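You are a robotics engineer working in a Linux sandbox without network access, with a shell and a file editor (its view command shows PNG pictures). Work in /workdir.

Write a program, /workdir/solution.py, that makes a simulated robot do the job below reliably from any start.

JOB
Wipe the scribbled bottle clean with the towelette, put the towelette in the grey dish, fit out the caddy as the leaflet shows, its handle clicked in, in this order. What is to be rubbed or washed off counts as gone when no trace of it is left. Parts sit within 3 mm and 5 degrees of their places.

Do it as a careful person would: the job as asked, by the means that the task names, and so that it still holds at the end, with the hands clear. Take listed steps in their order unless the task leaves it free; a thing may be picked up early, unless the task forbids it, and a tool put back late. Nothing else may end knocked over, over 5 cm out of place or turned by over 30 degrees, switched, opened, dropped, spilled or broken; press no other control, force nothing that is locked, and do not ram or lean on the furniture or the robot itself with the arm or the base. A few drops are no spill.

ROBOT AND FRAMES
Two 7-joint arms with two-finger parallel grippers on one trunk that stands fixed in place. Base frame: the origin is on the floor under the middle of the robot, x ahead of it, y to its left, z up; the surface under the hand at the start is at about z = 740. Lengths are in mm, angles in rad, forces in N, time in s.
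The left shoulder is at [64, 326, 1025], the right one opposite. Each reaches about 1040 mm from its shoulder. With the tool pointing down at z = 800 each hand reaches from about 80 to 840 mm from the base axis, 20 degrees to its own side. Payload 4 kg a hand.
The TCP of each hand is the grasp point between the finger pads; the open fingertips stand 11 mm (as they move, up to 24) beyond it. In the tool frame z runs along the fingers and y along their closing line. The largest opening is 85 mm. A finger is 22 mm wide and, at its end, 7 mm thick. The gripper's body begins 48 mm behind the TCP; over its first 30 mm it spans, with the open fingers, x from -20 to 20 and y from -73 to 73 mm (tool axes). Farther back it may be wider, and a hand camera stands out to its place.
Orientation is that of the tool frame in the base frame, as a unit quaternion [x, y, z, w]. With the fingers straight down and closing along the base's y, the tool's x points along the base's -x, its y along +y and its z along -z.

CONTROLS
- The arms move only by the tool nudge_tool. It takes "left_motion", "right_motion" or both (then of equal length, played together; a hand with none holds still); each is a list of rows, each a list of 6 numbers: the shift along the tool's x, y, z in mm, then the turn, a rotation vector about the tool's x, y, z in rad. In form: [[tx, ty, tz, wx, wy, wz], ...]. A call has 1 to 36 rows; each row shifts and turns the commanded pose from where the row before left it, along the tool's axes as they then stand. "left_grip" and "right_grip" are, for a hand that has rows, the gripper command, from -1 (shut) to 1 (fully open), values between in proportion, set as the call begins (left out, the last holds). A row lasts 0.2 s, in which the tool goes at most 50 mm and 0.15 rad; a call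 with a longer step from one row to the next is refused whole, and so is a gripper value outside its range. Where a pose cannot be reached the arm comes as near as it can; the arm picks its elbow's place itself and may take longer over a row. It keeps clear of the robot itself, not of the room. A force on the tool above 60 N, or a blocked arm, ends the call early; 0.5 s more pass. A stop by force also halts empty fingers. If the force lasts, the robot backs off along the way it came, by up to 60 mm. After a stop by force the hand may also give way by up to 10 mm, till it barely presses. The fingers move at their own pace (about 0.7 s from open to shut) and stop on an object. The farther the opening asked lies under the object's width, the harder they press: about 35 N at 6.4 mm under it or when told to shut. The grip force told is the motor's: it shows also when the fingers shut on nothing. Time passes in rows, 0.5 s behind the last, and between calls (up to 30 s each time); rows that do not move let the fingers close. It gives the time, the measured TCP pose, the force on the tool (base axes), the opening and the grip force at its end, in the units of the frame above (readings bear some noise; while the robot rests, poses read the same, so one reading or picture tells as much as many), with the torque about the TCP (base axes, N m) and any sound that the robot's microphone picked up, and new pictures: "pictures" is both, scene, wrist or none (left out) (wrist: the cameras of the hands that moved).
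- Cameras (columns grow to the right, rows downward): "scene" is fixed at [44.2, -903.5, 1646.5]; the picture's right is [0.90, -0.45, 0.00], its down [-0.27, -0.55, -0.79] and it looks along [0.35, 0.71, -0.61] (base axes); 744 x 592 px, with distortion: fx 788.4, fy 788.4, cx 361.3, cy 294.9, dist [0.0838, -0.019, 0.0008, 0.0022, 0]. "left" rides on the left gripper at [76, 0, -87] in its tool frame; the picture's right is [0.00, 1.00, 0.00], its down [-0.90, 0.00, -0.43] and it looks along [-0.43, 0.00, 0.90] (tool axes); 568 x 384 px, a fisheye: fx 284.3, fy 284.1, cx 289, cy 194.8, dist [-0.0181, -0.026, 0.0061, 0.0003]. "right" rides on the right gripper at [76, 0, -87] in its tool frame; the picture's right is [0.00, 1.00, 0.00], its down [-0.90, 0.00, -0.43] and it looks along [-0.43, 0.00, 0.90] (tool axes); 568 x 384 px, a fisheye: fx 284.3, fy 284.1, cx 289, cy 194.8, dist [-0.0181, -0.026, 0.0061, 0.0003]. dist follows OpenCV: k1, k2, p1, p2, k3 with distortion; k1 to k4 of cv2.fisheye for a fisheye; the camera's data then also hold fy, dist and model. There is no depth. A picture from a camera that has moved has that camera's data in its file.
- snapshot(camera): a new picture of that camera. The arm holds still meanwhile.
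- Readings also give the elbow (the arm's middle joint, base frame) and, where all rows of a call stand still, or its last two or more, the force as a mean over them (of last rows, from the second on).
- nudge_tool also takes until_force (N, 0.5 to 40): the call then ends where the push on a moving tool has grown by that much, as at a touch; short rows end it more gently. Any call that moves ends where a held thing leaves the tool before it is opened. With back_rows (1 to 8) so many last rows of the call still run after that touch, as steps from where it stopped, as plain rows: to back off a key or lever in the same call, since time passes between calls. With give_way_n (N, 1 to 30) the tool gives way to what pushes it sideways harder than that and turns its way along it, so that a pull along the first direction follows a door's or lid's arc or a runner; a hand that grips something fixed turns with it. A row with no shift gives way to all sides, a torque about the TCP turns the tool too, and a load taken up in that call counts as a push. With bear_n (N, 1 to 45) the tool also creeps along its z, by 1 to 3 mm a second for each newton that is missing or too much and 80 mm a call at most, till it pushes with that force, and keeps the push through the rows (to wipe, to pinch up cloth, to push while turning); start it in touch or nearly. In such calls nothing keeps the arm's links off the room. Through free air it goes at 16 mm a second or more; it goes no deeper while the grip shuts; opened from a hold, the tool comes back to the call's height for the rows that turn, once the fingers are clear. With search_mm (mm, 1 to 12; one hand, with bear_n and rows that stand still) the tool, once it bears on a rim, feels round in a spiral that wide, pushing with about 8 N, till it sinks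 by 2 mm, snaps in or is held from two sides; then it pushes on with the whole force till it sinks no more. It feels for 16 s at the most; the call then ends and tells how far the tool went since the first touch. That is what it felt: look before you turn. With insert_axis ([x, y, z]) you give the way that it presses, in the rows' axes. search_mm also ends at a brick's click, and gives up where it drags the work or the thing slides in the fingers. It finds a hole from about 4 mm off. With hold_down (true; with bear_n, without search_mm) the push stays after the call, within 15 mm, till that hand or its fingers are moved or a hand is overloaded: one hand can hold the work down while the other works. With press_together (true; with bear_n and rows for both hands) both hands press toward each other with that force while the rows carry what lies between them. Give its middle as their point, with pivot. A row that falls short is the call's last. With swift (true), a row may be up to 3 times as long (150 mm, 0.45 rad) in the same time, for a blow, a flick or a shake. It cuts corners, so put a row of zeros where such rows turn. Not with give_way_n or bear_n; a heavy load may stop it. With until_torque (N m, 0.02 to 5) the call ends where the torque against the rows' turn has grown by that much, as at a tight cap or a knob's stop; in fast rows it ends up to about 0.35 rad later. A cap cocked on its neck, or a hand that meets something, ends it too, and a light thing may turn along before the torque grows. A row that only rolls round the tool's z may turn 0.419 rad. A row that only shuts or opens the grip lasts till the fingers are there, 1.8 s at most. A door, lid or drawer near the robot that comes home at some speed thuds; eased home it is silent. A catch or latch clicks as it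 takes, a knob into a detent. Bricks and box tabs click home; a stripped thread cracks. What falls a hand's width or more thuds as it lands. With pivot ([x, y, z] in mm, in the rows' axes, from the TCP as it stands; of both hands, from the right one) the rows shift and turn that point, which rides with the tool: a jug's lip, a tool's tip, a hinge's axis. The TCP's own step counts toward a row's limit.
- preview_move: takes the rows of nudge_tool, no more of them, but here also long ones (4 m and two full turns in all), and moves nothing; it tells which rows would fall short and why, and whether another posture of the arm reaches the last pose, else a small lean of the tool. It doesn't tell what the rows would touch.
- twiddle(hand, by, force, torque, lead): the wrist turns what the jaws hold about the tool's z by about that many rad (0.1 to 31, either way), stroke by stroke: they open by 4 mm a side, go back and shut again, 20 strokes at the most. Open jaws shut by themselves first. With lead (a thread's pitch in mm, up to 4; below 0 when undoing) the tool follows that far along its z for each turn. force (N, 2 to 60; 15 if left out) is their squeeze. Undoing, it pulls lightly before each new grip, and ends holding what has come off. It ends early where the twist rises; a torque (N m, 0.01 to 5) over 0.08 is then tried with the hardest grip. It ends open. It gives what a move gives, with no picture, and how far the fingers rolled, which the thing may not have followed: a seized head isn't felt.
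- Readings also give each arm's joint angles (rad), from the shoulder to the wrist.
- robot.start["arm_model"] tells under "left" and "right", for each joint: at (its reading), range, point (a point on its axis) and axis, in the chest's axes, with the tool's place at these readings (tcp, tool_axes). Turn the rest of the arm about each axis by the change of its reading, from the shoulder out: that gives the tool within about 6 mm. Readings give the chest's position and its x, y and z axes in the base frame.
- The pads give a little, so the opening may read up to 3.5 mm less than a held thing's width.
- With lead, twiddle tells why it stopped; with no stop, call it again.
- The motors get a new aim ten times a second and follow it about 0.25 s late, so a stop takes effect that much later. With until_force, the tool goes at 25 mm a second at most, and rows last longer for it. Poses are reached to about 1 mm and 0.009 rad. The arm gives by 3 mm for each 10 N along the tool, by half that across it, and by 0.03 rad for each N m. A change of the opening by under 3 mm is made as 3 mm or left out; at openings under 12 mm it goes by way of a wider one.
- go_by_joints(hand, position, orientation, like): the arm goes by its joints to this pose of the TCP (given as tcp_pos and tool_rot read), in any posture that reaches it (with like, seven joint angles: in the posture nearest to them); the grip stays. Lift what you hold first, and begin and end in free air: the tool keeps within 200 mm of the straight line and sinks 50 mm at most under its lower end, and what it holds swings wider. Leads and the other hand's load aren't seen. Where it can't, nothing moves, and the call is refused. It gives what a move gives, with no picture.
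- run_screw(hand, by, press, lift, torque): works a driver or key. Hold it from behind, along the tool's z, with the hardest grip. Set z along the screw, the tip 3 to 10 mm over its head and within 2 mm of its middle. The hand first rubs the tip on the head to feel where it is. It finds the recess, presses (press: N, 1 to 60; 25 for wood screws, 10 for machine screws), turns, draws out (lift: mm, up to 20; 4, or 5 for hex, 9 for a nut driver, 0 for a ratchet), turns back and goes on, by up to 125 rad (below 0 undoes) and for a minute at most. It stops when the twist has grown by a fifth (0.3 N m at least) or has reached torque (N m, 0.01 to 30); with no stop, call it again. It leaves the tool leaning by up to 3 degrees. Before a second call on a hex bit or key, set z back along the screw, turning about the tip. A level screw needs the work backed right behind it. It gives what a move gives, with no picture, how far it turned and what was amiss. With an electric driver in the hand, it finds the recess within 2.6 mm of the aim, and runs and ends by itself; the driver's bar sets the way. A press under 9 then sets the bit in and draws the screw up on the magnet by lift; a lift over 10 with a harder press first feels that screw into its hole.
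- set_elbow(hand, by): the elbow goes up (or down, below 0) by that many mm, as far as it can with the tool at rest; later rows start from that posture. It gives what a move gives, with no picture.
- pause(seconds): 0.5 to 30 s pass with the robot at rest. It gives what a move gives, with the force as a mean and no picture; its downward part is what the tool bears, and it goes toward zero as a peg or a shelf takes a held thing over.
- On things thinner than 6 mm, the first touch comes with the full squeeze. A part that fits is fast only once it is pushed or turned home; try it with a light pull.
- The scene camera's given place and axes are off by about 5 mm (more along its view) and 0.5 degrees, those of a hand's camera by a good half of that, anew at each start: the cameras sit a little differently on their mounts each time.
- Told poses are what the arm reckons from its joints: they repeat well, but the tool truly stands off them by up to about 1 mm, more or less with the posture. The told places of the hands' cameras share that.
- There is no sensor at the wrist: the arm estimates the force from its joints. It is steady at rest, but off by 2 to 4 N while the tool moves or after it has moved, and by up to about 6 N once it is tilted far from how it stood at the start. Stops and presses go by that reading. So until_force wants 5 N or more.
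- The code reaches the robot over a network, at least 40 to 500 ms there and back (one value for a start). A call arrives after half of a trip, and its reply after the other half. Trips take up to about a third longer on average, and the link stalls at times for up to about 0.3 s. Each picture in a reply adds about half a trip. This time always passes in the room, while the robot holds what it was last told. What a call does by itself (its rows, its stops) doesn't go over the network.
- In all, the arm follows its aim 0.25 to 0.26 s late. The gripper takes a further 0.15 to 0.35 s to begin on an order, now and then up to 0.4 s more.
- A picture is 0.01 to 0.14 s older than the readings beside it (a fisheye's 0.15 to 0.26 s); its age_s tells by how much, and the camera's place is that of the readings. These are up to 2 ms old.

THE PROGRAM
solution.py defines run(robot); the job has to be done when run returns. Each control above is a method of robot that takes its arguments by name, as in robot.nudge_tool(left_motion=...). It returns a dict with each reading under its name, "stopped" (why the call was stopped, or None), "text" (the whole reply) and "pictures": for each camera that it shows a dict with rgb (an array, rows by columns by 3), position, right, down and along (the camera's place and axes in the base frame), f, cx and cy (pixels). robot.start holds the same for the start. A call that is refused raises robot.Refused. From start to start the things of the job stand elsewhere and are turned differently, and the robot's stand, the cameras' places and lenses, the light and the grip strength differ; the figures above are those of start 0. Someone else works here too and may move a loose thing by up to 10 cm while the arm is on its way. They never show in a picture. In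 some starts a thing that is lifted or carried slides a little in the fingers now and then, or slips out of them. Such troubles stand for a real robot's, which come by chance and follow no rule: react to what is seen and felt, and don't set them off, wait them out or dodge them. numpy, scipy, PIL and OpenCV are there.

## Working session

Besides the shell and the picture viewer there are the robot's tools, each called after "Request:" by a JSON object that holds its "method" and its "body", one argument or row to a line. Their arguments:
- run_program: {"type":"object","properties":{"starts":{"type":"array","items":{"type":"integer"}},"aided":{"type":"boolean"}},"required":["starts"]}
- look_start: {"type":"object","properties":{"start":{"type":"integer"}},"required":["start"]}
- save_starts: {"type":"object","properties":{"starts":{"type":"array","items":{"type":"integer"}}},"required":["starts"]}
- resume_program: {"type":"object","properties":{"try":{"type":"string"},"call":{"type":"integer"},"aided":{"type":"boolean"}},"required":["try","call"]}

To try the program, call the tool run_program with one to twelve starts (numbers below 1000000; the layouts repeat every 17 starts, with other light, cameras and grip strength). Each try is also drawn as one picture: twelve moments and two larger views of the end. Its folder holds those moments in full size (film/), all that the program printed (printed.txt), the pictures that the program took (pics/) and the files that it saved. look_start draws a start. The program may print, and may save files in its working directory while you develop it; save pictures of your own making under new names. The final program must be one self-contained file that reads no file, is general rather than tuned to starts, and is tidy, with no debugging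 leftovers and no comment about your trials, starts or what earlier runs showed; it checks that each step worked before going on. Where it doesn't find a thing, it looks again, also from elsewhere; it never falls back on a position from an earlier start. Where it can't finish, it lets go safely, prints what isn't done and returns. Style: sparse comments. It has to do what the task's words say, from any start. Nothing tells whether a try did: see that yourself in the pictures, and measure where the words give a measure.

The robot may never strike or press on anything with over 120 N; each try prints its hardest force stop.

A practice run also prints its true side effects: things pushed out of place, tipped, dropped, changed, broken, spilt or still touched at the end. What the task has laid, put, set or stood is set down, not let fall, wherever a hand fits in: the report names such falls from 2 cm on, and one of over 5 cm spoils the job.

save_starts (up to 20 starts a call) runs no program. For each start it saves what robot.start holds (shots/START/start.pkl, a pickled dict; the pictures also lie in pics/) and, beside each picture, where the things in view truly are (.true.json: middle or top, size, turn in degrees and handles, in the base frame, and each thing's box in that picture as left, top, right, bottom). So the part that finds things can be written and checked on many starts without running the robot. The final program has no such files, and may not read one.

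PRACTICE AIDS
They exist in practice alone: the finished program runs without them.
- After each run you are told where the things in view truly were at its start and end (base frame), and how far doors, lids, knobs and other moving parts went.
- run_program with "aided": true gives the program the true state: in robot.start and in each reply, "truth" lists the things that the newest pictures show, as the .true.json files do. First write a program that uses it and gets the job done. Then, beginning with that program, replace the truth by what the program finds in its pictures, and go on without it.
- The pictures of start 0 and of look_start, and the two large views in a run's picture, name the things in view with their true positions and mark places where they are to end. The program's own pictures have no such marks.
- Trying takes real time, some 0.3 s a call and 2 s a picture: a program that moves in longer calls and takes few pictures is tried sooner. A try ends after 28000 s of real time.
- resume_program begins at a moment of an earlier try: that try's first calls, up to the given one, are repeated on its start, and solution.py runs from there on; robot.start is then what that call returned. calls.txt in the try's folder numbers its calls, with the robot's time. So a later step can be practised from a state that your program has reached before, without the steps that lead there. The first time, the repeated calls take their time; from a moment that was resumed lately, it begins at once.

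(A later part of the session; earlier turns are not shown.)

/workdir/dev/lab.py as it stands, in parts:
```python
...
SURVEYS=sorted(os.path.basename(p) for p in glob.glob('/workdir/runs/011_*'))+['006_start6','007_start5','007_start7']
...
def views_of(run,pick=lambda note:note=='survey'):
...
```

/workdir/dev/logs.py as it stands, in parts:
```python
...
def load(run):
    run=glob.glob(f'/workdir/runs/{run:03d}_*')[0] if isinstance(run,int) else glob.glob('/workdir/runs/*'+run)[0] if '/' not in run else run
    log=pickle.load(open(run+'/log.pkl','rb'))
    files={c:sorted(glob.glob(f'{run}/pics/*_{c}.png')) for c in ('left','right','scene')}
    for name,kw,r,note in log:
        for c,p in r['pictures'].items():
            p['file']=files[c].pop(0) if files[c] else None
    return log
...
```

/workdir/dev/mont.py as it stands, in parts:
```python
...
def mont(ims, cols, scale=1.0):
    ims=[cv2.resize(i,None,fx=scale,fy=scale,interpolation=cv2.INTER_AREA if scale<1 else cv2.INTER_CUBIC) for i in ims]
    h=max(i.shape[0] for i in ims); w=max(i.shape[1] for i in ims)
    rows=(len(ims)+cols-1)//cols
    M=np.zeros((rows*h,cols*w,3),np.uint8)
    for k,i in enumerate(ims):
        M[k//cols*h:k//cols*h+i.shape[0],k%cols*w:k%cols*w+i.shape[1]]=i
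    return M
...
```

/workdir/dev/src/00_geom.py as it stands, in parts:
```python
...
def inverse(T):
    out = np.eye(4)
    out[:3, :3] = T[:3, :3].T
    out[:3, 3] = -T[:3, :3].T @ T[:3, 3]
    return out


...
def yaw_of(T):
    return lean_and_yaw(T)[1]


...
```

```bash
cd /workdir && cat dev/src/20_things.py dev/src/30_vision.py; head -c 1500 dev/src/25_palette.py; wc -c dev/src/25_palette.py
```

```text
# ---------------------------------------------------------------- the things

WOOD, PALE, TEAL, PURPLE, YELLOW, BROWN, GREEN, CREAM, PINK, BLUE, SKY, DARK, FLOOR = range(13)
FLIP = turn(0, 0, math.pi)


def loft(*sections, x=0.0):
    """Rings round the z axis from rows (z, half x, half y, corner x, corner y, colour of the band after it)."""
    angles = (np.arange(24) + 0.5) * math.pi / 12
    way = np.c_[np.cos(angles), np.sin(angles)]
    rings = [np.c_[np.sign(way) * (hx - rx, hy - ry) + way * (rx, ry) * 1.005 + (x, 0), np.full(24, z)]
             for z, hx, hy, rx, ry, _ in sections]
    return np.array(rings), np.array([[s[-1]] * 24 for s in sections[:-1]])


def solid(*sections, roundness=(1, 1), x=0.0):
    """A closed loft from rows (z, half x, half y, colour)."""
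    (low, _, _, first), (high, _, _, last) = sections[0], sections[-1]
    rows = ((low, 0.01, 0.01, first), *sections, (high, 0.01, 0.01, last))
    return loft(*[(z, hx, hy, roundness[0] * hx, roundness[1] * hy, colour) for z, hx, hy, colour in rows], x=x)


def tray(hx, hy, corner, height, wall, floor, colour, draft=0.0):
    rows = ((0, draft), (height, 0), (height, wall), (floor, wall + draft))
    return loft(*[(z, hx - d, hy - d, corner - d / 2, corner - d / 2, colour) for z, d in rows],
                (floor, 0.01, 0.01, 0.01, 0.01, colour))


def tray_boxes(hx, hy, height, wall, floor):
    sides = [block((-hx + 3, hx - 3), sorted((s * hy, s * (hy - wall))), (0, height)) for s in (1, -1)]
    ends = [block(sorted((s * hx, s * (hx - wall))), (-hy + 3, hy - 3), (0, height)) for s in (1, -1)]
    return [*sides, *ends, block((-hx + 3, hx - 3), (-hy + 3, hy - 3), (0, floor))]


def pipe(path):
    """A round bar in the xz plane from rows (x, z, direction, radius, colour)."""
    angles = np.arange(16)[:, None] * math.pi / 8
    rings = [(x, 0, z) + r * (np.cos(angles) * (math.sin(a), 0, -math.cos(a)) + np.sin(angles) * (0, 1, 0))
             for x, z, a, r, _ in path]
    return np.array(rings), np.array([[row[-1]] * 16 for row in path[:-1]])


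def column(hx, hy, z0, z1, radius=None):
    return block((-hx, hx), (-hy, hy), (z0, z1), min(hx, hy) if radius is None else radius)


class Thing:
    """A rigid thing: boxes for keeping clear of it, and a coloured surface for finding it."""

    def __init__(self, name, boxes, parts, samples=170):
        self.name, self.boxes = name, boxes
        self.pose = None
        self.since = 0
        self.grasps = []
        self.rests = [np.eye(4)]
        self.round = False
        low, high = np.min([m - h for m, h, _ in boxes], 0), np.max([m + h for m, h, _ in boxes], 0)
        self.middle, self.half = (low + high) / 2, (high - low) / 2
        self.balls = np.vstack([self.filling(*box) for box in boxes])
        if parts:
            self.mesh(parts, samples)

    @staticmethod
    def filling(middle, half, _):
        radius = min(half.min(), 11.0)
        axes = [np.linspace(radius - h, h - radius, 1 + math.ceil((h - radius) / 9)) for h in half]
        grid = np.stack(np.meshgrid(*axes), -1).reshape(-1, 3)
        return np.c_[grid + middle, np.full(len(grid), radius)]

    def mesh(self, parts, samples):
        quads, edges = [], []
        for rings, colours in parts:
            ahead = np.roll(rings, -1, 1)
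            a, b, c, d = rings[:-1], ahead[:-1], ahead[1:], rings[1:]
            cross = np.cross(c - a, d - b) / 2
            face = np.dstack([unit(cross), colours])
            quads.append(np.dstack([a, b, c, d, face, np.linalg.norm(cross, axis=-1)]).reshape(-1, 17))
            edges.append(np.dstack([a, d, face, np.roll(face, 1, 1)]).reshape(-1, 14))
            edges.append(np.dstack([c[:-1], d[:-1], face[1:], face[:-1]]).reshape(-1, 14))
        quads, edges = np.vstack(quads), np.vstack(edges)
        areas = np.cumsum(quads[:, 16])
        quads = quads[np.searchsorted(areas, (np.arange(samples) + 0.5) * areas[-1] / samples)]
        u, v = (np.arange(samples)[:, None] * (0.7549, 0.5698) % 1).T[..., None]
        a, b, c, d = quads[:, :12].reshape(-1, 4, 3).transpose(1, 0, 2)
        self.points = (a + u * (b - a)) * (1 - v) + (d + u * (c - d)) * v
        self.normals, self.colours = quads[:, 12:15], quads[:, 15].astype(int)
        self.patch = areas[-1] / samples
        lengths = np.linalg.norm(edges[:, 3:6] - edges[:, :3], axis=1)
        bent = (np.abs(edges[:, 6:10] - edges[:, 10:]).max(1) > 0.01) & (lengths > 0.3)
        counts = np.ceil(lengths / 6).astype(int) * bent
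        shares = np.concatenate([(np.arange(n) + 0.5) / n for n in counts if n])[:, None]
        edges = np.repeat(edges, counts, 0)
        run = edges[:, 3:6] - edges[:, :3]
        self.edge_points = edges[:, :3] + shares * run
        self.edge_runs = run / np.repeat(counts, counts)[:, None]
        self.edge_faces = edges[:, 6:].reshape(-1, 2, 4)

    def distance(self, points):
        return np.min([box_distance(points, box) for box in self.boxes], 0)

    @property
    def centre(self):
        return carry(self.pose, self.middle)

    def moved(self, pose, since):
        self.pose, self.since = pose, since


def bottle(name, boxes, parts, round_=False):
    thing = Thing(name, boxes, parts)
    thing.round = round_
    hx, hy, hz = thing.half
    thing.rests += [shift(0, 0, hy) @ turn(s * math.pi / 2, 0, 0) for s in (1, -1)]
    if not round_:
        thing.rests.append(shift(0, 0, hx) @ turn(0, math.pi / 2, 0))
    return thing


def make_bottles():
    squarish = (0.5, 0.8)
    conditioner = bottle('conditioner bottle', [column(27, 16, 0, 106, 11), column(14, 14, 106, 132)], [
        solid((0, 25, 14, PURPLE), (3, 27, 16, PURPLE), (95, 27, 16, PURPLE), (101, 25.6, 15.6, PURPLE),
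              (105.5, 22, 15, PURPLE), (108, 16, 14, PURPLE), roundness=squarish),
        solid((108, 14, 14, DARK), (132, 14, 14, DARK))])
    rings, colours = solid((0, 17, 17, GREEN), (3, 19, 19, GREEN), (39, 19, 19, GREEN), (73, 19, 19, GREEN),
                           (98, 19, 19, GREEN), (103, 17, 17, GREEN), (106, 11.5, 11.5, CREAM),
                           (128, 11.5, 11.5, CREAM))
    colours[3, 13:21] = CREAM
    oil = bottle('hair oil', [column(19, 19, 0, 104), column(11.5, 11.5, 104, 128)], [(rings, colours)], True)
    foam = bottle('bath foam', [column(28, 16, 0, 100, 11), column(25, 15, 100, 126, 11)], [
        solid((0, 26, 14, YELLOW), (3, 28, 16, YELLOW), (90, 28, 16, YELLOW), (100.5, 25.5, 15, BROWN),
              (126, 23, 14.3, BROWN), roundness=squarish)])
    tube = bottle('hand cream', [column(16.5, 16.5, 0, 20), column(21, 16, 20, 65), column(23.5, 10, 65, 95),
                                 column(25, 5, 95, 120)], [
        solid((0, 16.3, 16.3, PALE), (17, 16.3, 16.3, PINK), (45, 18.7, 14.3, PINK), (80, 21.8, 8.8, PINK),
              (120, 25, 1.2, PINK))])
    deodorant = bottle('deodorant', [column(25, 15, 0, 112, 13)], [
        solid((0, 23.5, 13.5, BLUE), (3, 25, 15, BLUE), (90, 25, 15, BLUE), (104, 23.5, 14.4, BLUE),
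              (112, 21.5, 13, BLUE), roundness=(0.7, 0.9))])
    talc = bottle('talc', [column(22, 22, 0, 114)], [
        solid((0, 20.5, 20.5, PALE), (3, 22, 22, PALE), (90, 22, 22, PALE), (96, 21, 21, SKY),
              (114, 21, 21, SKY))], True)
    return conditioner, oil, foam, tube, deodorant, talc


def make_divider(name, half):
    thin = (0.002, 0.1)
    thing = Thing(name, [column(half, 1.5, 0, 56, 0), column(19, 1.5, 56, 76, 0)],
                  [solid((0, half, 1.5, PALE), (56, half, 1.5, PALE), roundness=thin),
                   solid((56, 20, 1.5, PALE), (76, 17, 1.5, PALE), roundness=thin)])
    thing.rests = [shift(0, 0, 5), shift(0, 0, 1.5) @ turn(math.pi / 2, 0, 0)]
    return thing


def make_handle():
    up, arch = math.pi / 2, np.linspace(0, math.pi / 2, 7)
    side = [(124.5, 0, up, 0.1, TEAL), (124.5, 0, up, 3, TEAL), (124.5, 18, up, 3.7, TEAL), (124.5, 18, up, 6.5, TEAL),
            *[(84.5 + 40 * math.cos(a), 90 + 40 * math.sin(a), up + a, 6.5, TEAL) for a in arch],
            (52, 130, 2 * up, 6.5, PALE), (52, 130, 2 * up, 8.9, PALE)]
    back = [(-x, z, 4 * up - a, r, before[-1]) for (x, z, a, r, _), before in zip(side, side[:1] + side)][::-1]
    boxes = [block((-52, 52), (-8.9, 8.9), (121, 139)), block((-102, 102), (-6.5, 6.5), (123, 136.5))]
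    for s in (1, -1):
        boxes += [block(sorted((s * a, s * b)), (-r, r), z, r) for a, b, r, z in (
            (118, 131, 6.5, (18, 106)), (120.8, 128.2, 3.7, (0, 18)), (112, 126, 6.5, (106, 120)),
            (101, 117, 6.5, (117, 131)))]
    thing = Thing('handle', boxes, [pipe(side + back)], 220)
    thing.rests = [shift(0, 0, 6), shift(0, 0, 5.5) @ turn(math.pi / 2 - 0.026, 0, 0)]
    return thing


def make_caddy():
    lugs = [solid((38, 7.1, 7.1, TEAL), (70, 7.1, 7.1, TEAL), x=x) for x in (-124.5, 124.5)]
    boxes = [block((x - 7, x + 7), (-7, 7), (38, 70), 7) for x in (-124.5, 124.5)]
    return Thing('caddy', tray_boxes(117.5, 73, 70, 3.3, 3.8) + boxes,
                 [tray(117.5, 73, 11, 70, 3.3, 3.8, TEAL), *lugs], 260)


def make_dish():
    return Thing('dish', tray_boxes(95, 72.5, 22, 4, 3), [tray(95, 72.5, 14, 22, 3, 3, PALE, 2)])


def make_leaflet():
    rings, colours = solid((0, 210, 0.5, PALE), (307, 210, 0.5, PALE), roundness=(0.002, 0.1))
    sheet = carry(shift(0, -96, 0) @ turn(-0.53, 0, 0), rings)
    steps = [block((-210, 210), (-96 + 15.5 * i, 96), (26.5 * i, 26.5 * (i + 1))) for i in range(10)]
    return Thing('leaflet', steps, [(sheet, colours)], 300)


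# ---------------------------------------------------------------- pictures

MOUNT = frame((76, 0, -87.4), (0, 1, 0), unit((-0.431, 0, 0.902)))
WOOD_RGB = np.array([120.0, 90.0, 50.0])


def colour_features(rgb):
    r, g, b = np.moveaxis(np.log(rgb + 6.0), -1, 0)
    return np.stack([(r + g + b) / 3, r - g, g - b], -1)


def colour_table():
    """The chance of each colour class, for 48 levels a channel on a square-root scale."""
    levels = ((np.arange(48) + 0.5) / 48) ** 2 * 300
    features = colour_features(np.stack(np.meshgrid(levels, levels, levels, indexing='ij'), -1).reshape(-1, 3))
    table = np.zeros((len(features), FLOOR + 1))
    for colour, weight, *numbers in PALETTE:
        root = np.zeros((3, 3))
        root[np.triu_indices(3)] = numbers[3:]
        squares = (((features - numbers[:3]) @ root) ** 2).sum(1)
        table[:, colour] += weight * np.prod(np.diag(root)) * (1 + squares / 12) ** -7.5
    return (table / (table.sum(1, keepdims=True) + 0.01)).astype(np.float32)


def box_hits(origin, rays, boxes, grow=0.0, rounded=0.0):
    """How far each ray goes before it enters one of the boxes."""
    nearest = np.full(len(rays), np.inf)
    slopes = 1 / np.where(np.abs(rays) < 1e-9, 1e-9, rays)
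    for middle, half, radius in boxes:
        size = np.maximum(half + grow - rounded * radius * np.array([1, 1, 0]), 0.3)
        centre, spread = (middle - origin) * slopes, size * np.abs(slopes)
        enter, leave = (centre - spread).max(1), (centre + spread).min(1)
        nearest = np.where((enter < leave) & (enter > 0), np.minimum(nearest, enter), nearest)
    return nearest


class Camera:
    """A hand's fisheye, with the correction of its mount as far as it is known."""

    def __init__(self, picture):
        self.focal, self.centre = np.array([picture['f'], picture['fy']]), np.array([picture['cx'], picture['cy']])
        self.dist = picture['dist']
        self.size = np.array(picture['rgb'].shape[1::-1])
        self.correction = np.eye(4)
        self.gain = np.ones(3)
        offsets = (np.dstack(np.meshgrid(*[np.arange(1.5, n, 4) for n in self.size])) - self.centre) / self.focal
        angles = np.linspace(0, 1.4, 100)
        angle = np.interp(np.linalg.norm(offsets, axis=-1), self.bent(angles), angles)[..., None]
        self.rays = np.dstack([unit(offsets) * np.sin(angle), np.cos(angle)])
        self.lit = angle[..., 0] < 1.04

    def bent(self, angle):
        a, (k1, k2, k3, k4) = angle * angle, self.dist
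        return angle * (1 + a * (k1 + a * (k2 + a * (k3 + a * k4))))

    def project(self, points):
        """Pixel columns and rows of points in the camera's axes, and whether the picture holds them."""
        x, y, z = np.moveaxis(points, -1, 0)
        radius = np.sqrt(x * x + y * y) + 1e-6
        angle = np.arctan2(radius, z)
        scale = self.bent(angle) / radius
        u, v = x * scale * self.focal[0] + self.centre[0], y * scale * self.focal[1] + self.centre[1]
        inside = (angle < 1.04) & (u > 1) & (u < self.size[0] - 2) & (v > 1) & (v < self.size[1] - 2)
        return np.where(inside, u, 0), np.where(inside, v, 0), inside


class View:
    """A picture of a hand's camera, with its colours evened out on the table's wood."""
    table = None

    def __init__(self, camera, picture, tcp, balls, number):
        self.camera, self.number = camera, number
        self.told = frame(tcp, picture['right'], picture['along'])
        self.told = shift(tcp) @ turn(rotvec(self.told)) @ shift(MOUNT[:3, :3].T @ MOUNT[:3, 3])
        self.robot = self.ball_depth(*balls)
        self.raw = picture['rgb']
        small = cv2.resize(self.raw, None, fx=0.25, fy=0.25, interpolation=cv2.INTER_AREA)[camera.lit] + 1.0
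        red, green = small[:, 0] / small[:, 1], small[:, 1] / small[:, 2]
        wood = small[(red > 1.17) & (red < 1.75) & (green > 1.35) & (green < 2.9) & (small[:, 1] > 22)]
        if len(wood) > 300:
            camera.gain = WOOD_RGB / np.median(wood, 0)
        self.gain = camera.gain
        if View.table is None:
            View.table = colour_table()
        levels = np.minimum(np.sqrt(self.rgb() / 300) * 48, 47).astype(np.int32)
        self.codes = (levels[..., 0] * 48 + levels[..., 1]) * 48 + levels[..., 2]
        self.depths = {}

    def rgb(self):
        return cv2.GaussianBlur(self.raw * self.gain.astype(np.float32), (0, 0), 0.7)

    @property
    def pose(self):
        return self.told @ self.camera.correction

    @property
    def eye(self):
        return self.pose[:3, 3]

    def project(self, points):
        return self.camera.project(carry(inverse(self.pose), points))

    def chances(self, u, v):
        return View.table[self.codes[(v + 0.5).astype(int), (u + 0.5).astype(int)]]

    def ball_depth(self, middles, radii):
        middles = carry(inverse(self.pose), middles)
        ahead = (middles[:, 2] > 0) & (np.linalg.norm(middles, axis=1) > radii + 8)
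        middles, radii = middles[ahead].astype(np.float32), radii[ahead].astype(np.float32) + 1.5
        along = self.camera.rays.astype(np.float32) @ middles.T
        inside = along ** 2 - (middles ** 2).sum(1) + radii ** 2
        return np.where((inside > 0) & (along > 0), along - radii, np.inf).min(-1, initial=np.inf)

    def depth(self, thing):
        """The distance to a thing's boxes, for every fourth pixel."""
        key = np.round(inverse(thing.pose) @ self.pose * (200, 200, 200, 0.5)).tobytes()
        if self.depths.get(thing, (None,))[0] != key:
            T = inverse(thing.pose) @ self.pose
            rays = self.camera.rays.reshape(-1, 3) @ T[:3, :3].T
            depth = np.full(len(rays), np.inf, np.float32)
            along = rays @ (thing.middle - T[:3, 3])
            near = ((thing.middle - T[:3, 3]) ** 2).sum() - along ** 2 < (np.linalg.norm(thing.half) + 5) ** 2
            depth[near] = box_hits(T[:3, 3], rays[near], thing.boxes, 1.5)
            self.depths[thing] = key, depth.reshape(self.camera.lit.shape)
        return self.depths[thing][1]


# Colour classes as mixtures: class, weight, mean features, root of the inverse covariance.
PALETTE = [
    (WOOD, 3.78, 4.495, 0.277, 0.548, 6.91, 0.50, 1.29, 38.34, -26.35, 20.04),
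    (WOOD, 0.97, 4.689, 0.217, 0.401, 5.02, 2.57, 2.50, 31.81, -16.39, 17.60),
    (WOOD, 0.25, 4.286, 0.221, 0.448, 4.49, 1.22, 1.93, 23.55, -23.88, 18.72),
    (PALE, 0.49, 5.193, -0.004, 0.084, 7.79, 1.68, 0.65, 37.15, -31.79, 27.67),
    (PALE, 0.64, 4.883, -0.054, 0.035, 5.79, -2.16, -0.03, 39.59, -19.31, 29.57),
    (PALE, 1.37, 4.584, 0.049, 0.166, 3.95, 1.35, 1.60, 25.59, -24.48, 27.16),
    (TEAL, 0.60, 4.391, -0.506, 0.032, 4.62, -1.56, 0.23, 5.66, -5.74, 21.28),
    (TEAL, 1.40, 4.602, -0.664, -0.017, 4.19, -1.83, 0.30, 10.58, -6.14, 27.66),
    (PURPLE, 0.24, 3.840, 0.231, -0.243, 2.76, 0.24, -0.40, 6.97, 6.30, 7.02),
    (PURPLE, 0.76, 3.785, 0.498, -0.391, 4.78, 2.82, 1.63, 13.09, 12.04, 7.37),
    (YELLOW, 0.96, 4.097, 0.196, 1.212, 4.87, 1.92, 2.35, 32.54, -9.22, 10.23),
    (YELLOW, 0.04, 3.831, 0.101, 0.465, 3.40, -4.41, -1.45, 17.34, -20.46, 7.52),
    (BROWN, 0.12, 3.869, 0.311, 0.534, 5.47, 2.46, 0.40, 26.43, -8.52, 11.83),
    (BROWN, 0.48, 4.348, 0.250, 0.341, 4.10, 5.53, 2.14, 31.74, -29.27, 23.28),
    (GREEN, 0.65, 3.818, -0.444, 0.614, 4.52, 2.09, 3.41, 13.98, -6.34, 18.72),
    (GREEN, 0.35, 4.013, -0.260, 0.576, 4.94, 1.07, 3.90, 8.31, -2.81, 14.19),
    (CREAM, 0.30, 4.952, 0.028, 0.210, 3.84, 0.75, 3.11, 28.46, -15.11, 29.36),
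    (PINK, 0.86, 4.478, 0.349, 0.183,2107 dev/src/25_palette.py
```

```bash
cd /workdir && cat dev/lab.py dev/aid.py dev/hook.py dev/train.py dev/showclass.py
```

```text
"""offline helpers: from lab import *"""
import sys, os, glob, pickle, time, types, math
sys.path.insert(0,'/workdir/dev')
import numpy as np, cv2
from logs import load, rgb
from mont import mont
np.set_printoptions(suppress=True, precision=2, linewidth=200)
for _f in sorted(glob.glob('/workdir/dev/src/*.py')):
    exec(compile(open(_f).read(), _f, 'exec'), globals())
NAMES={'scribbled bottle':'conditioner bottle','hair oil bottle':'hair oil','bath foam bottle':'bath foam','hand cream tube':'hand cream','deodorant stick':'deodorant','talc shaker':'talc','carrying handle':'handle','toiletry caddy':'caddy','grey dish':'dish','divider stand':'stand'}
SURVEYS=sorted(os.path.basename(p) for p in glob.glob('/workdir/runs/011_*'))+['006_start6','007_start5','007_start7']
def true_poses(r):
    out={}; k=0
    for t in r.get('truth',[]):
        if 'centre' not in t: continue
        n=NAMES.get(t['name'],t['name'])
        if n=='short divider': n+=str(k); k+=1
        if n=='towelette': out[n]=shift(*t['centre']); continue
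        if 'foot_top_z' not in t or t.get('tilt',0)>3 and n!='leaflet': continue
        out[n]=upright(*t['centre'][:2],t['foot_top_z'][0],math.radians(t['yaw']))
    return out
class Stub:
    def __init__(s,log):
        s.robot=types.SimpleNamespace(start=log[0][2]); s.reply=dict(log[0][2]); s.left,s.right=Hand(s,'left'),Hand(s,'right')
def views_of(run,pick=lambda note:note=='survey'):
    log=load(run); c=Stub(log); cams={}; out=[]; truth={}
    for i,(n,kw,r,note) in enumerate(log):
        c.reply.update(r); truth.update(true_poses(r))
        if not pick(note): continue
        for side,p in r['pictures'].items():
            if side=='scene': continue
            rgb(p); cams.setdefault(side,Camera(p))
            b=[h.balls() for h in (c.left,c.right)]
            v=View(cams[side],p,r[side+'_tcp_pos'],(np.vstack([b[0][0],b[1][0]]),np.r_[b[0][1],b[1][1]]),len(out))
            v.truth=dict(truth); v.side=side; v.note=note; v.call=i; out.append(v)
    return out

class Thing:
    def __init__(s, name, boxes):
        s.name, s.boxes, s.pose = name, boxes, None
        lo = np.min([b[0]-b[1] for b in boxes], 0); hi = np.max([b[0]+b[1] for b in boxes], 0)
        s.bounds = ((lo+hi)/2, (hi-lo)/2, 0.)
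        pts = []
        for m, h, r in boxes:
            rad = min(h.min(), 16)
            g = np.meshgrid(*[np.linspace(-(v-rad), v-rad, max(1, math.ceil((v-rad)/10)+1)) for v in h])
            pts.append(np.c_[np.stack(g, -1).reshape(-1, 3)+m, np.full(g[0].size, rad)])
        s.balls = np.vstack(pts)
    def distance(s, p):
        return np.min([box_distance(p, b) for b in s.boxes], 0)
class Cell:
    def __init__(s, robot):
        s.robot = robot; s.reply = dict(robot.start); s.things = {}
        s.left, s.right = Hand(s, 'left'), Hand(s, 'right')
    def call(s, name, **kw):
        r = getattr(s.robot, name)(**kw); s.reply.update(r); return r
    def distance(s, points, radii, ignore=()):
        free = points[:, 2] - radii - TABLE
        for th in s.things.values():
            if th.pose is None or th in ignore: continue
            near = np.flatnonzero(np.linalg.norm(points - carry(th.pose, th.bounds[0]), axis=1) - radii < np.linalg.norm(th.bounds[1]) + 60)
            if len(near): free[near] = np.minimum(free[near], th.distance(carry(inverse(th.pose), points[near])) - radii[near])
        return free
    def truth(s):
        k = 0
        for t in s.reply['truth']:
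            if 'centre' not in t or 'size' not in t: continue
            n = t['name']
            if n == 'short divider': n += str(k); k += 1
            x, y, z = t['size']
            if n not in s.things:
                b = [block((-x/2, x/2), (-y/2, y/2), (0, z))]
                if n == 'leaflet': b = [block((-x/2, x/2), (-y/2+i*13.4, y/2), (0, 26.5*(i+1))) for i in range(10)]
                s.things[n] = Thing(n, b)
            s.things[n].pose = upright(*t['centre'][:2], t['foot_top_z'][0], math.radians(t['yaw']))
            s.things[n].h = z
    def snap(s, hand, note):
        s.robot.note = note
        hand.send([hand.aim], pictures='wrist'); s.robot.note = ''
def survey(c):
    for hand, stops in ((c.right, [(480,-300,-90),(600,-90,-90),(620,-350,90),(480,-110,90)]), (c.left, [(560,330,90),(590,90,90),(460,230,-90),(580,480,-90)])):
        for i, (x, y, yaw) in enumerate(stops):
            T = hanging((x, y, 1085), math.radians(yaw))
            if i == 0:
                if hand is c.right: c.left.raise_elbow(c.left.rest)
                if hand is c.right: hand.raise_elbow(T)
                else: c.right.park()
            hand.travel(T); c.snap(hand, 'survey')
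    c.left.park()
def aimed(eye, target, up):
    d = unit(np.array(target, float)-eye); a = math.radians(15)
    y = unit(np.cross(d, up)); x = np.cross(y, d)
    T = np.eye(4); T[:3,:3] = np.c_[x, y, d]; T = T @ turn(0, a, 0); T[:3, 3] = eye
    return T @ shift(-76, 0, 87.4)

# ---- development logging
import pickle as _pickle, time as _time, traceback as _tb
class _Logged:
    def __init__(s, robot):
        s._r = robot; s.Refused = robot.Refused; s.start = robot.start; s.log = []; s.note = ''
        s._add('start', {}, robot.start)
    def _add(s, name, kw, r):
        d = {k: v for k, v in r.items() if k not in ('pictures',)}
        d['pictures'] = {c: {k: v for k, v in p.items() if k != 'rgb'} for c, p in r.get('pictures', {}).items()}
        s.log.append((name, kw, d, s.note))
    def __getattr__(s, name):
        f = getattr(s._r, name)
        def g(**kw):
            r = f(**kw); s._add(name, kw, r)
            if len(s.log) % 40 == 0: s.save()
            return r
        return g
    def save(s):
        _pickle.dump(s.log, open('log.pkl', 'wb'))
_run = run
def run(robot):
    r = _Logged(robot)
    np.set_printoptions(suppress=True, precision=2, linewidth=200)
    import sys, io
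    out = sys.stdout; sys.stdout = open('out.txt', 'w', buffering=1); t0 = _time.time()
    try:
        _run(r)
    except Exception:
        _tb.print_exc(file=sys.stdout)
    finally:
        r.save(); sys.stdout.close(); sys.stdout = out
        print('real', round(_time.time() - t0), 'cpu', round(_time.process_time()), ''.join(open('out.txt').readlines()[-2:])[-300:])
from lab import *
from scipy.spatial import cKDTree
_init=Thing.__init__
def dense():
    Thing.__init__=lambda s,n,b,p,samples=0:_init(s,n,b,p,2500)
    T={t.name:t for t in (*make_bottles(),make_handle(),make_caddy(),make_dish(),make_leaflet(),make_divider('long divider',113.5),make_divider('short divider0',69.5),make_divider('short divider1',69.5))}
    Thing.__init__=_init; return T
def outline(t,v):
    eye=carry(inverse(t.pose),v.eye); d=unit(eye-t.edge_points); f=(t.edge_faces[...,:3]*d[:,None]).sum(-1)
    k=(f[:,0]*f[:,1]<0)|((f.min(1)>0)&(t.edge_faces[:,0,3]!=t.edge_faces[:,1,3]))
    return carry(t.pose,np.vstack([t.edge_points[k]+s*t.edge_runs[k] for s in (-.33,0,.33)]))
def collect(v,T,S,rng,edge=3.0,n=120):
    im=v.rgb(); live=[t for t in T.values() if t.pose is not None]
    def add(c,u,w,n=n):
        if len(u): k=rng.permutation(len(u))[:n]; S[c].append(im[(w[k]+.5).astype(int),(u[k]+.5).astype(int)])
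    def clear(P,skip):
        u,w,ok=v.project(P); d=np.linalg.norm(P-v.eye,axis=1); D=v.robot
        for o in live:
            if o is not skip: D=np.minimum(D,v.depth(o))
        D=cv2.erode(np.minimum(D,1e5).astype(np.float32),np.ones((3,3)))
        return u,w,ok&(D[(w/4).astype(int),(u/4).astype(int)]>d)
    for t in live:
        P=carry(t.pose,t.points); eye=carry(inverse(t.pose),v.eye); d=unit(eye-t.points)
        u,w,ok=clear(P,t); ok&=(d*t.normals).sum(1)>.2
        ok&=box_hits(eye,-d,t.boxes,-.5,.3)>np.linalg.norm(eye-t.points,axis=1)-8
        a,b,k=v.project(outline(t,v))
        if k.sum()<3 or not ok.any(): continue
        ok&=cKDTree(np.c_[a[k],b[k]]).query(np.c_[u,w])[0]>edge
        px=im[(w+.5).astype(int),(u+.5).astype(int)]
        if t.name=='leaflet': continue
        if t.name=='caddy': ok&=px[:,1]>1.15*px[:,0]
        if 'divider' in t.name: ok&=px[:,0]<1.7*px[:,2]
        for c in set(t.colours): k=ok&(t.colours==c); add(c,u[k],w[k])
    if 'dish' in v.truth:
        dx,dy=v.truth['dish'][:2,3]; tw=v.truth.get('towelette',np.eye(4))[:3,3]
        P=np.c_[rng.uniform(dx-95,dx+330,900),rng.uniform(dy-800,dy+200,900),np.full(900,740.)]
        u,w,ok=clear(P,None); ok&=np.abs(P-tw).max(1)>85; add(WOOD,u[ok],w[ok],300)
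        P=tw+rng.uniform(-45,45,(60,3))*(1,1,0); u,w,ok=clear(P,None); add(PALE,u[ok],w[ok])
        P=np.c_[rng.uniform(dx-350,dx-150,300),rng.uniform(dy-800,dy+200,300),np.full(300,740.)]
        u,w,ok=clear(P,None); px=im[(w+.5).astype(int),(u+.5).astype(int)]; ok&=(px[:,1]>1.25*px[:,2])&(px[:,0]<1.25*px[:,1]); add(FLOOR,u[ok],w[ok])
    m=cv2.erode((v.robot<130).astype(np.uint8),np.ones((7,7)))*v.camera.lit; w,u=np.nonzero(m); px=im[w*4,u*4]; k=px[:,1]<55; add(DARK,u[k]*4.,w[k]*4.,30)
def fit(X,k,rng,nu=12):
    from scipy.cluster.vq import kmeans2
    m,l=kmeans2(X*(1,2,2),k,minit='++',seed=1); m/=(1,2,2); C=[np.cov(X.T)/k]*k; p=np.ones(k)/k
    for it in range(40):
        Q=np.array([np.einsum('ni,ij,nj->n',X-m[j],np.linalg.inv(C[j]),X-m[j]) for j in range(k)])
        L=np.array([p[j]/np.sqrt(np.linalg.det(C[j]))*(1+Q[j]/nu)**(-(nu+3)/2) for j in range(k)])
        R=L/(L.sum(0)+0.3); W=R*(nu+3)/(nu+Q); p=R.sum(1)/R.sum()
        m=W@X/W.sum(1)[:,None]; C=[(W[j][:,None]*(X-m[j])).T@(X-m[j])/R[j].sum()+np.diag([.06,.012,.02])**2 for j in range(k)]
    return p,m,C
CN='WOOD PALE TEAL PURPLE YELLOW BROWN GREEN CREAM PINK BLUE SKY DARK FLOOR'.split()
def write(S,rng):
    K=dict(WOOD=3,PALE=3,TEAL=2,PURPLE=2,YELLOW=2,BROWN=2,GREEN=2,CREAM=1,PINK=2,BLUE=2,SKY=1,DARK=2,FLOOR=1)
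    prior=dict(WOOD=5,PALE=2.5,TEAL=2,BROWN=.6,CREAM=.3,SKY=.4,FLOOR=.3,DARK=.7); rows=[]
    for c,n in enumerate(CN):
        X=colour_features(np.vstack(S[c])); X=X[rng.permutation(len(X))[:20000]]; p,m,C=fit(X,K[n],rng)
        print(n,len(X),np.median(np.vstack(S[c]),0),p,m.round(2).tolist())
        for j in range(K[n]):
            root=np.linalg.cholesky(np.linalg.inv(C[j])[::-1,::-1])[::-1,::-1]
            rows.append(f"    ({n}, {p[j]*prior.get(n,1):.2f}, "+', '.join(f'{x:.3f}' for x in m[j])+', '+', '.join(f'{x:.2f}' for x in root[np.triu_indices(3)])+'),')
    open('/workdir/dev/src/25_palette.py','w').write("\n\n# Colour classes as mixtures: class, weight, mean features, root of the inverse covariance.\nPALETTE = [\n"+'\n'.join(rows)+'\n]\n')
if __name__=='__main__':
    T=dense(); S=[[] for _ in range(13)]; rng=np.random.default_rng(0)
    for run,pick in [(r,lambda n:n=='survey') for r in SURVEYS]+[('008_start16',lambda n:n!=''),('007_start5',lambda n:n.startswith('hover')),('009_start0',lambda n:n.startswith(('hover','placed')))]:
        vs=views_of(run,pick)
        for v in vs:
            if pick('side')==False and v.note=='survey': v.truth=vs[-1].truth
            for n,t in T.items(): t.pose=v.truth.get(n)
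            collect(v,T,S,rng)
    pickle.dump(S,open('/tmp/S.pkl','wb')); write(S,rng)
from lab import *
COL=np.array([(90,60,20),(255,255,255),(0,200,200),(160,0,200),(255,255,0),(200,100,40),(0,160,0),(255,220,150),(255,120,150),(0,0,255),(130,190,255),(0,0,0),(90,100,60)],np.float32)
def classes(v): return np.clip(View.table[v.codes]@COL,0,255).astype(np.uint8)[...,::-1]
if __name__=='__main__':
    ims=[]
    for a in sys.argv[1:]:
        run,idx=a.split(':'); vs=views_of(run,lambda n:n!='')
        for i in idx.split(','): v=vs[int(i)]; ims+= [np.clip(v.rgb(),0,255).astype(np.uint8)[...,::-1],classes(v)]
    cv2.imwrite('/tmp/a.png',mont(ims,4,.68))
```

```bash
cd /workdir/dev && cat logs.py mont.py e6.py && cat > /tmp/s.py <<'E'
from lab import *
vs=views_of('011_start17')
cv2.imwrite('/tmp/a.png',mont([v.raw[...,::-1] for v in vs],3,1.0))
print(load('011_start17')[0][2]['truth'][:3])
E
PYTHONPATH=. python3 /tmp/s.py; tail -16 src/25_palette.py
```

```text
import pickle, glob, cv2, numpy as np, os
def load(run):
    run=glob.glob(f'/workdir/runs/{run:03d}_*')[0] if isinstance(run,int) else glob.glob('/workdir/runs/*'+run)[0] if '/' not in run else run
    log=pickle.load(open(run+'/log.pkl','rb'))
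    files={c:sorted(glob.glob(f'{run}/pics/*_{c}.png')) for c in ('left','right','scene')}
    for name,kw,r,note in log:
        for c,p in r['pictures'].items():
            p['file']=files[c].pop(0) if files[c] else None
    return log
def rgb(p):
    if 'rgb' not in p: p['rgb']=np.ascontiguousarray(cv2.imread(p['file'])[...,::-1])
    return p['rgb']
def brief(log,a=0,b=None):
    for i,(name,kw,r,note) in list(enumerate(log))[a:b]:
        h='left' if 'left_motion' in kw or kw.get('hand')=='left' else 'right'
        if h+'_tcp_pos' not in r: print(i,name,note); continue
        print(i,name[:5],h[0],len(kw.get(h+'_motion',[])),{k:(round(v,2) if isinstance(v,float) else v) for k,v in kw.items() if 'motion' not in k and k not in('position','orientation','like','hand')},'t',r['time_s'],r[h+'_tcp_pos'],'F',r[h+'_wrist_force'],'w',r[h+'_opening'],r[h+'_finger_force'],(r['stopped'] or '')[:70],note,[v for k,v in r.items() if 'sound' in k or 'hear' in k] or '')
if __name__=='__main__':
    import sys
    brief(load(sys.argv[1]),*map(int,sys.argv[2:]))
import sys, cv2, numpy as np
def mont(ims, cols, scale=1.0):
    ims=[cv2.resize(i,None,fx=scale,fy=scale,interpolation=cv2.INTER_AREA if scale<1 else cv2.INTER_CUBIC) for i in ims]
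    h=max(i.shape[0] for i in ims); w=max(i.shape[1] for i in ims)
    rows=(len(ims)+cols-1)//cols
    M=np.zeros((rows*h,cols*w,3),np.uint8)
    for k,i in enumerate(ims):
        M[k//cols*h:k//cols*h+i.shape[0],k%cols*w:k%cols*w+i.shape[1]]=i
    return M
if __name__=='__main__':
    out=sys.argv[1]; cols=int(sys.argv[2]); sc=float(sys.argv[3])
    cv2.imwrite(out,mont([cv2.imread(f) for f in sys.argv[4:]],cols,sc))
def run(robot):
    c = Cell(robot); c.truth(); survey(c)
    (YELLOW, 0.96, 4.097, 0.196, 1.212, 4.87, 1.92, 2.35, 32.54, -9.22, 10.23),
    (YELLOW, 0.04, 3.831, 0.101, 0.465, 3.40, -4.41, -1.45, 17.34, -20.46, 7.52),
    (BROWN, 0.12, 3.869, 0.311, 0.534, 5.47, 2.46, 0.40, 26.43, -8.52, 11.83),
    (BROWN, 0.48, 4.348, 0.250, 0.341, 4.10, 5.53, 2.14, 31.74, -29.27, 23.28),
    (GREEN, 0.65, 3.818, -0.444, 0.614, 4.52, 2.09, 3.41, 13.98, -6.34, 18.72),
    (GREEN, 0.35, 4.013, -0.260, 0.576, 4.94, 1.07, 3.90, 8.31, -2.81, 14.19),
    (CREAM, 0.30, 4.952, 0.028, 0.210, 3.84, 0.75, 3.11, 28.46, -15.11, 29.36),
    (PINK, 0.86, 4.478, 0.349, 0.183, 5.23, 1.30, 2.88, 31.59, -7.56, 26.06),
    (PINK, 0.14, 4.421, 0.274, 0.169, 4.98, 0.01, 0.71, 25.84, -11.17, 22.40),
    (BLUE, 0.75, 4.042, -0.334, -0.379, 4.21, 0.76, 0.66, 10.45, -8.05, 22.51),
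    (BLUE, 0.25, 4.237, -0.095, -0.234, 3.38, 0.71, -1.47, 11.47, -13.15, 17.40),
    (SKY, 0.40, 5.008, -0.159, -0.035, 5.26, -0.30, 0.40, 31.09, -18.09, 32.81),
    (DARK, 0.39, 3.551, -0.029, 0.051, 3.21, -0.36, 0.35, 24.40, -9.90, 21.09),
    (DARK, 0.31, 4.024, -0.144, 0.172, 3.05, -1.54, 2.17, 18.66, -5.35, 23.42),
    (FLOOR, 0.30, 4.641, 0.018, 0.302, 5.49, -1.11, -0.31, 40.80, -23.47, 27.45),
]Traceback (most recent call last):
  File "/tmp/s.py", line 1, in <module>
    from lab import *
  File "/workdir/dev/lab.py", line 4, in <module>
    import numpy as np, cv2
ModuleNotFoundError: No module named 'cv2'
```

View /tmp/a.png

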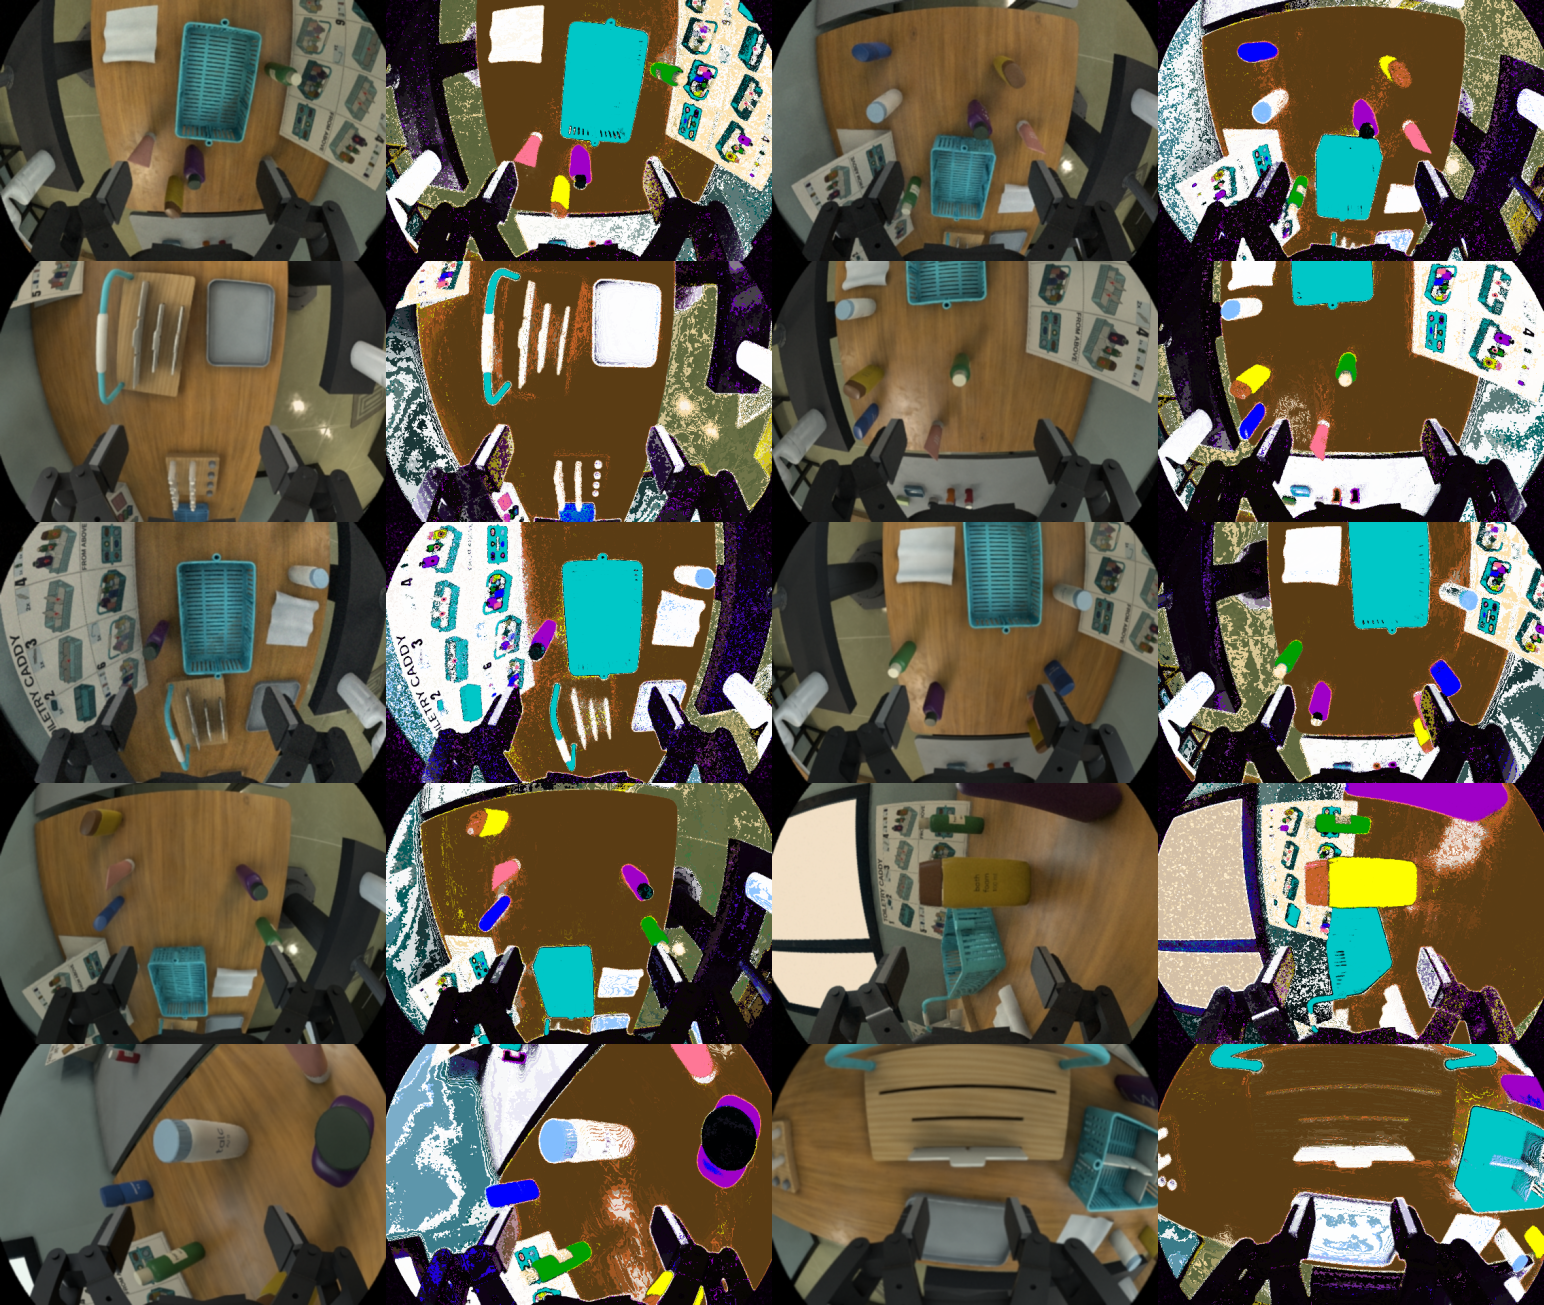

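```bash
cd /workdir/dev && echo $PYTHONPATH && mkdir -p t && cat > t/s.py <<'E'
import sys; sys.path.insert(0,'/workdir/dev')
from lab import *
vs=views_of('011_start17')
cv2.imwrite('/tmp/a.png',mont([v.raw[...,::-1] for v in vs],3,1.0))
print(load('011_start17')[0][2]['truth'][:3])
E
python3 t/s.py
```

```text
[{'name': 'towelette', 'centre': [353.0, 119.0, 745.0], 'corners': [[287.0, 63.0, 741.0], [411.0, 51.0, 742.0], [419.0, 187.0, 740.0], [294.0, 192.0, 740.0]], 'top_z': 757.0, 'own_corners': [[294.0, 192.0, 740.0], [287.0, 63.0, 741.0], [411.0, 51.0, 742.0], [419.0, 187.0, 740.0]], 'lies_open': 0.92}, {'name': 'scribbled bottle', 'centre': [676.0, 154.0, 806.0], 'size': [54.0, 32.0, 132.0], 'yaw': -114.0, 'tilt': 0, 'foot_top_z': [740.0, 872.0]}, {'name': 'grey dish', 'top': [363.0, 390.0, 743.0], 'size': [182.0, 138.0], 'yaw': -90.0}]
```

View /tmp/a.png

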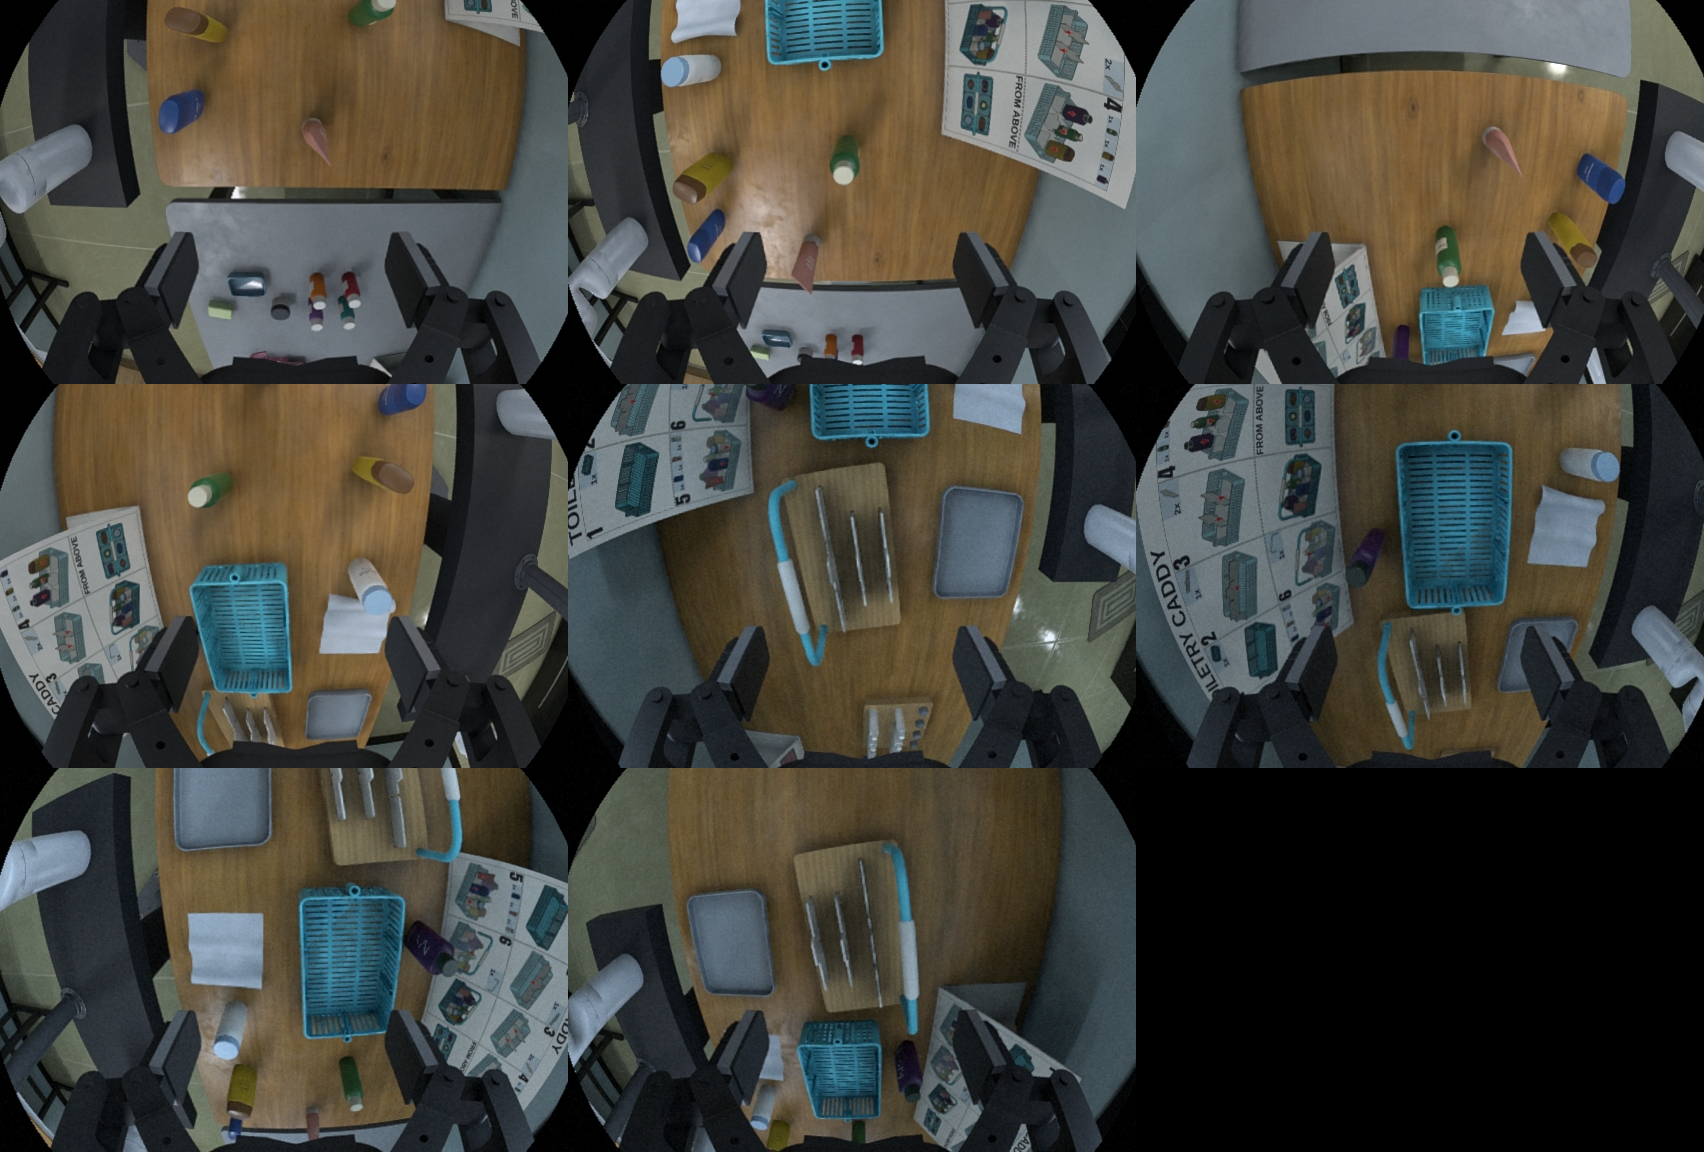

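```bash
cd /workdir/dev && cat > t/s.py <<'E'
import sys; sys.path.insert(0,'/workdir/dev')
from lab import *
for run in SURVEYS:
    vs=views_of(run); T=vs[-1].truth
    S=inverse(T['stand']); o=[]
    for n in ('short divider0','short divider1','long divider','handle'):
        D=S@T[n]; o.append((*D[:3,3].round(1).tolist(),round(math.degrees(yaw_of(D)))))
    L=T['leaflet']; D=T['dish']
    print(run,round(math.degrees(yaw_of(T['stand']))),o,'leaf',(L[:3,3]-D[:3,3]).round(),round(math.degrees(yaw_of(L))), 'stand',(T['stand'][:3,3]-D[:3,3]).round())
names=set()
for n,kw,r,note in load('011_start17'):
    for t in r.get('truth',[]):
        if t['name'] not in names: names.add(t['name']); print(t)
E
python3 t/s.py
```

```text
011_start17 -82 [(0.7, -59.7, 5.0, 0), (0.3, -19.2, 5.0, 0), (-0.2, 20.2, 5.0, 0), (0.4, 60.5, 6.0, 0)] leaf [ 462. -292.    0.] -89 stand [217.  21.   0.]Traceback (most recent call last):
  File "/workdir/dev/t/s.py", line 8, in <module>
    L=T['leaflet']; D=T['dish']
      ~^^^^^^^^^^^
KeyError: 'leaflet'
```

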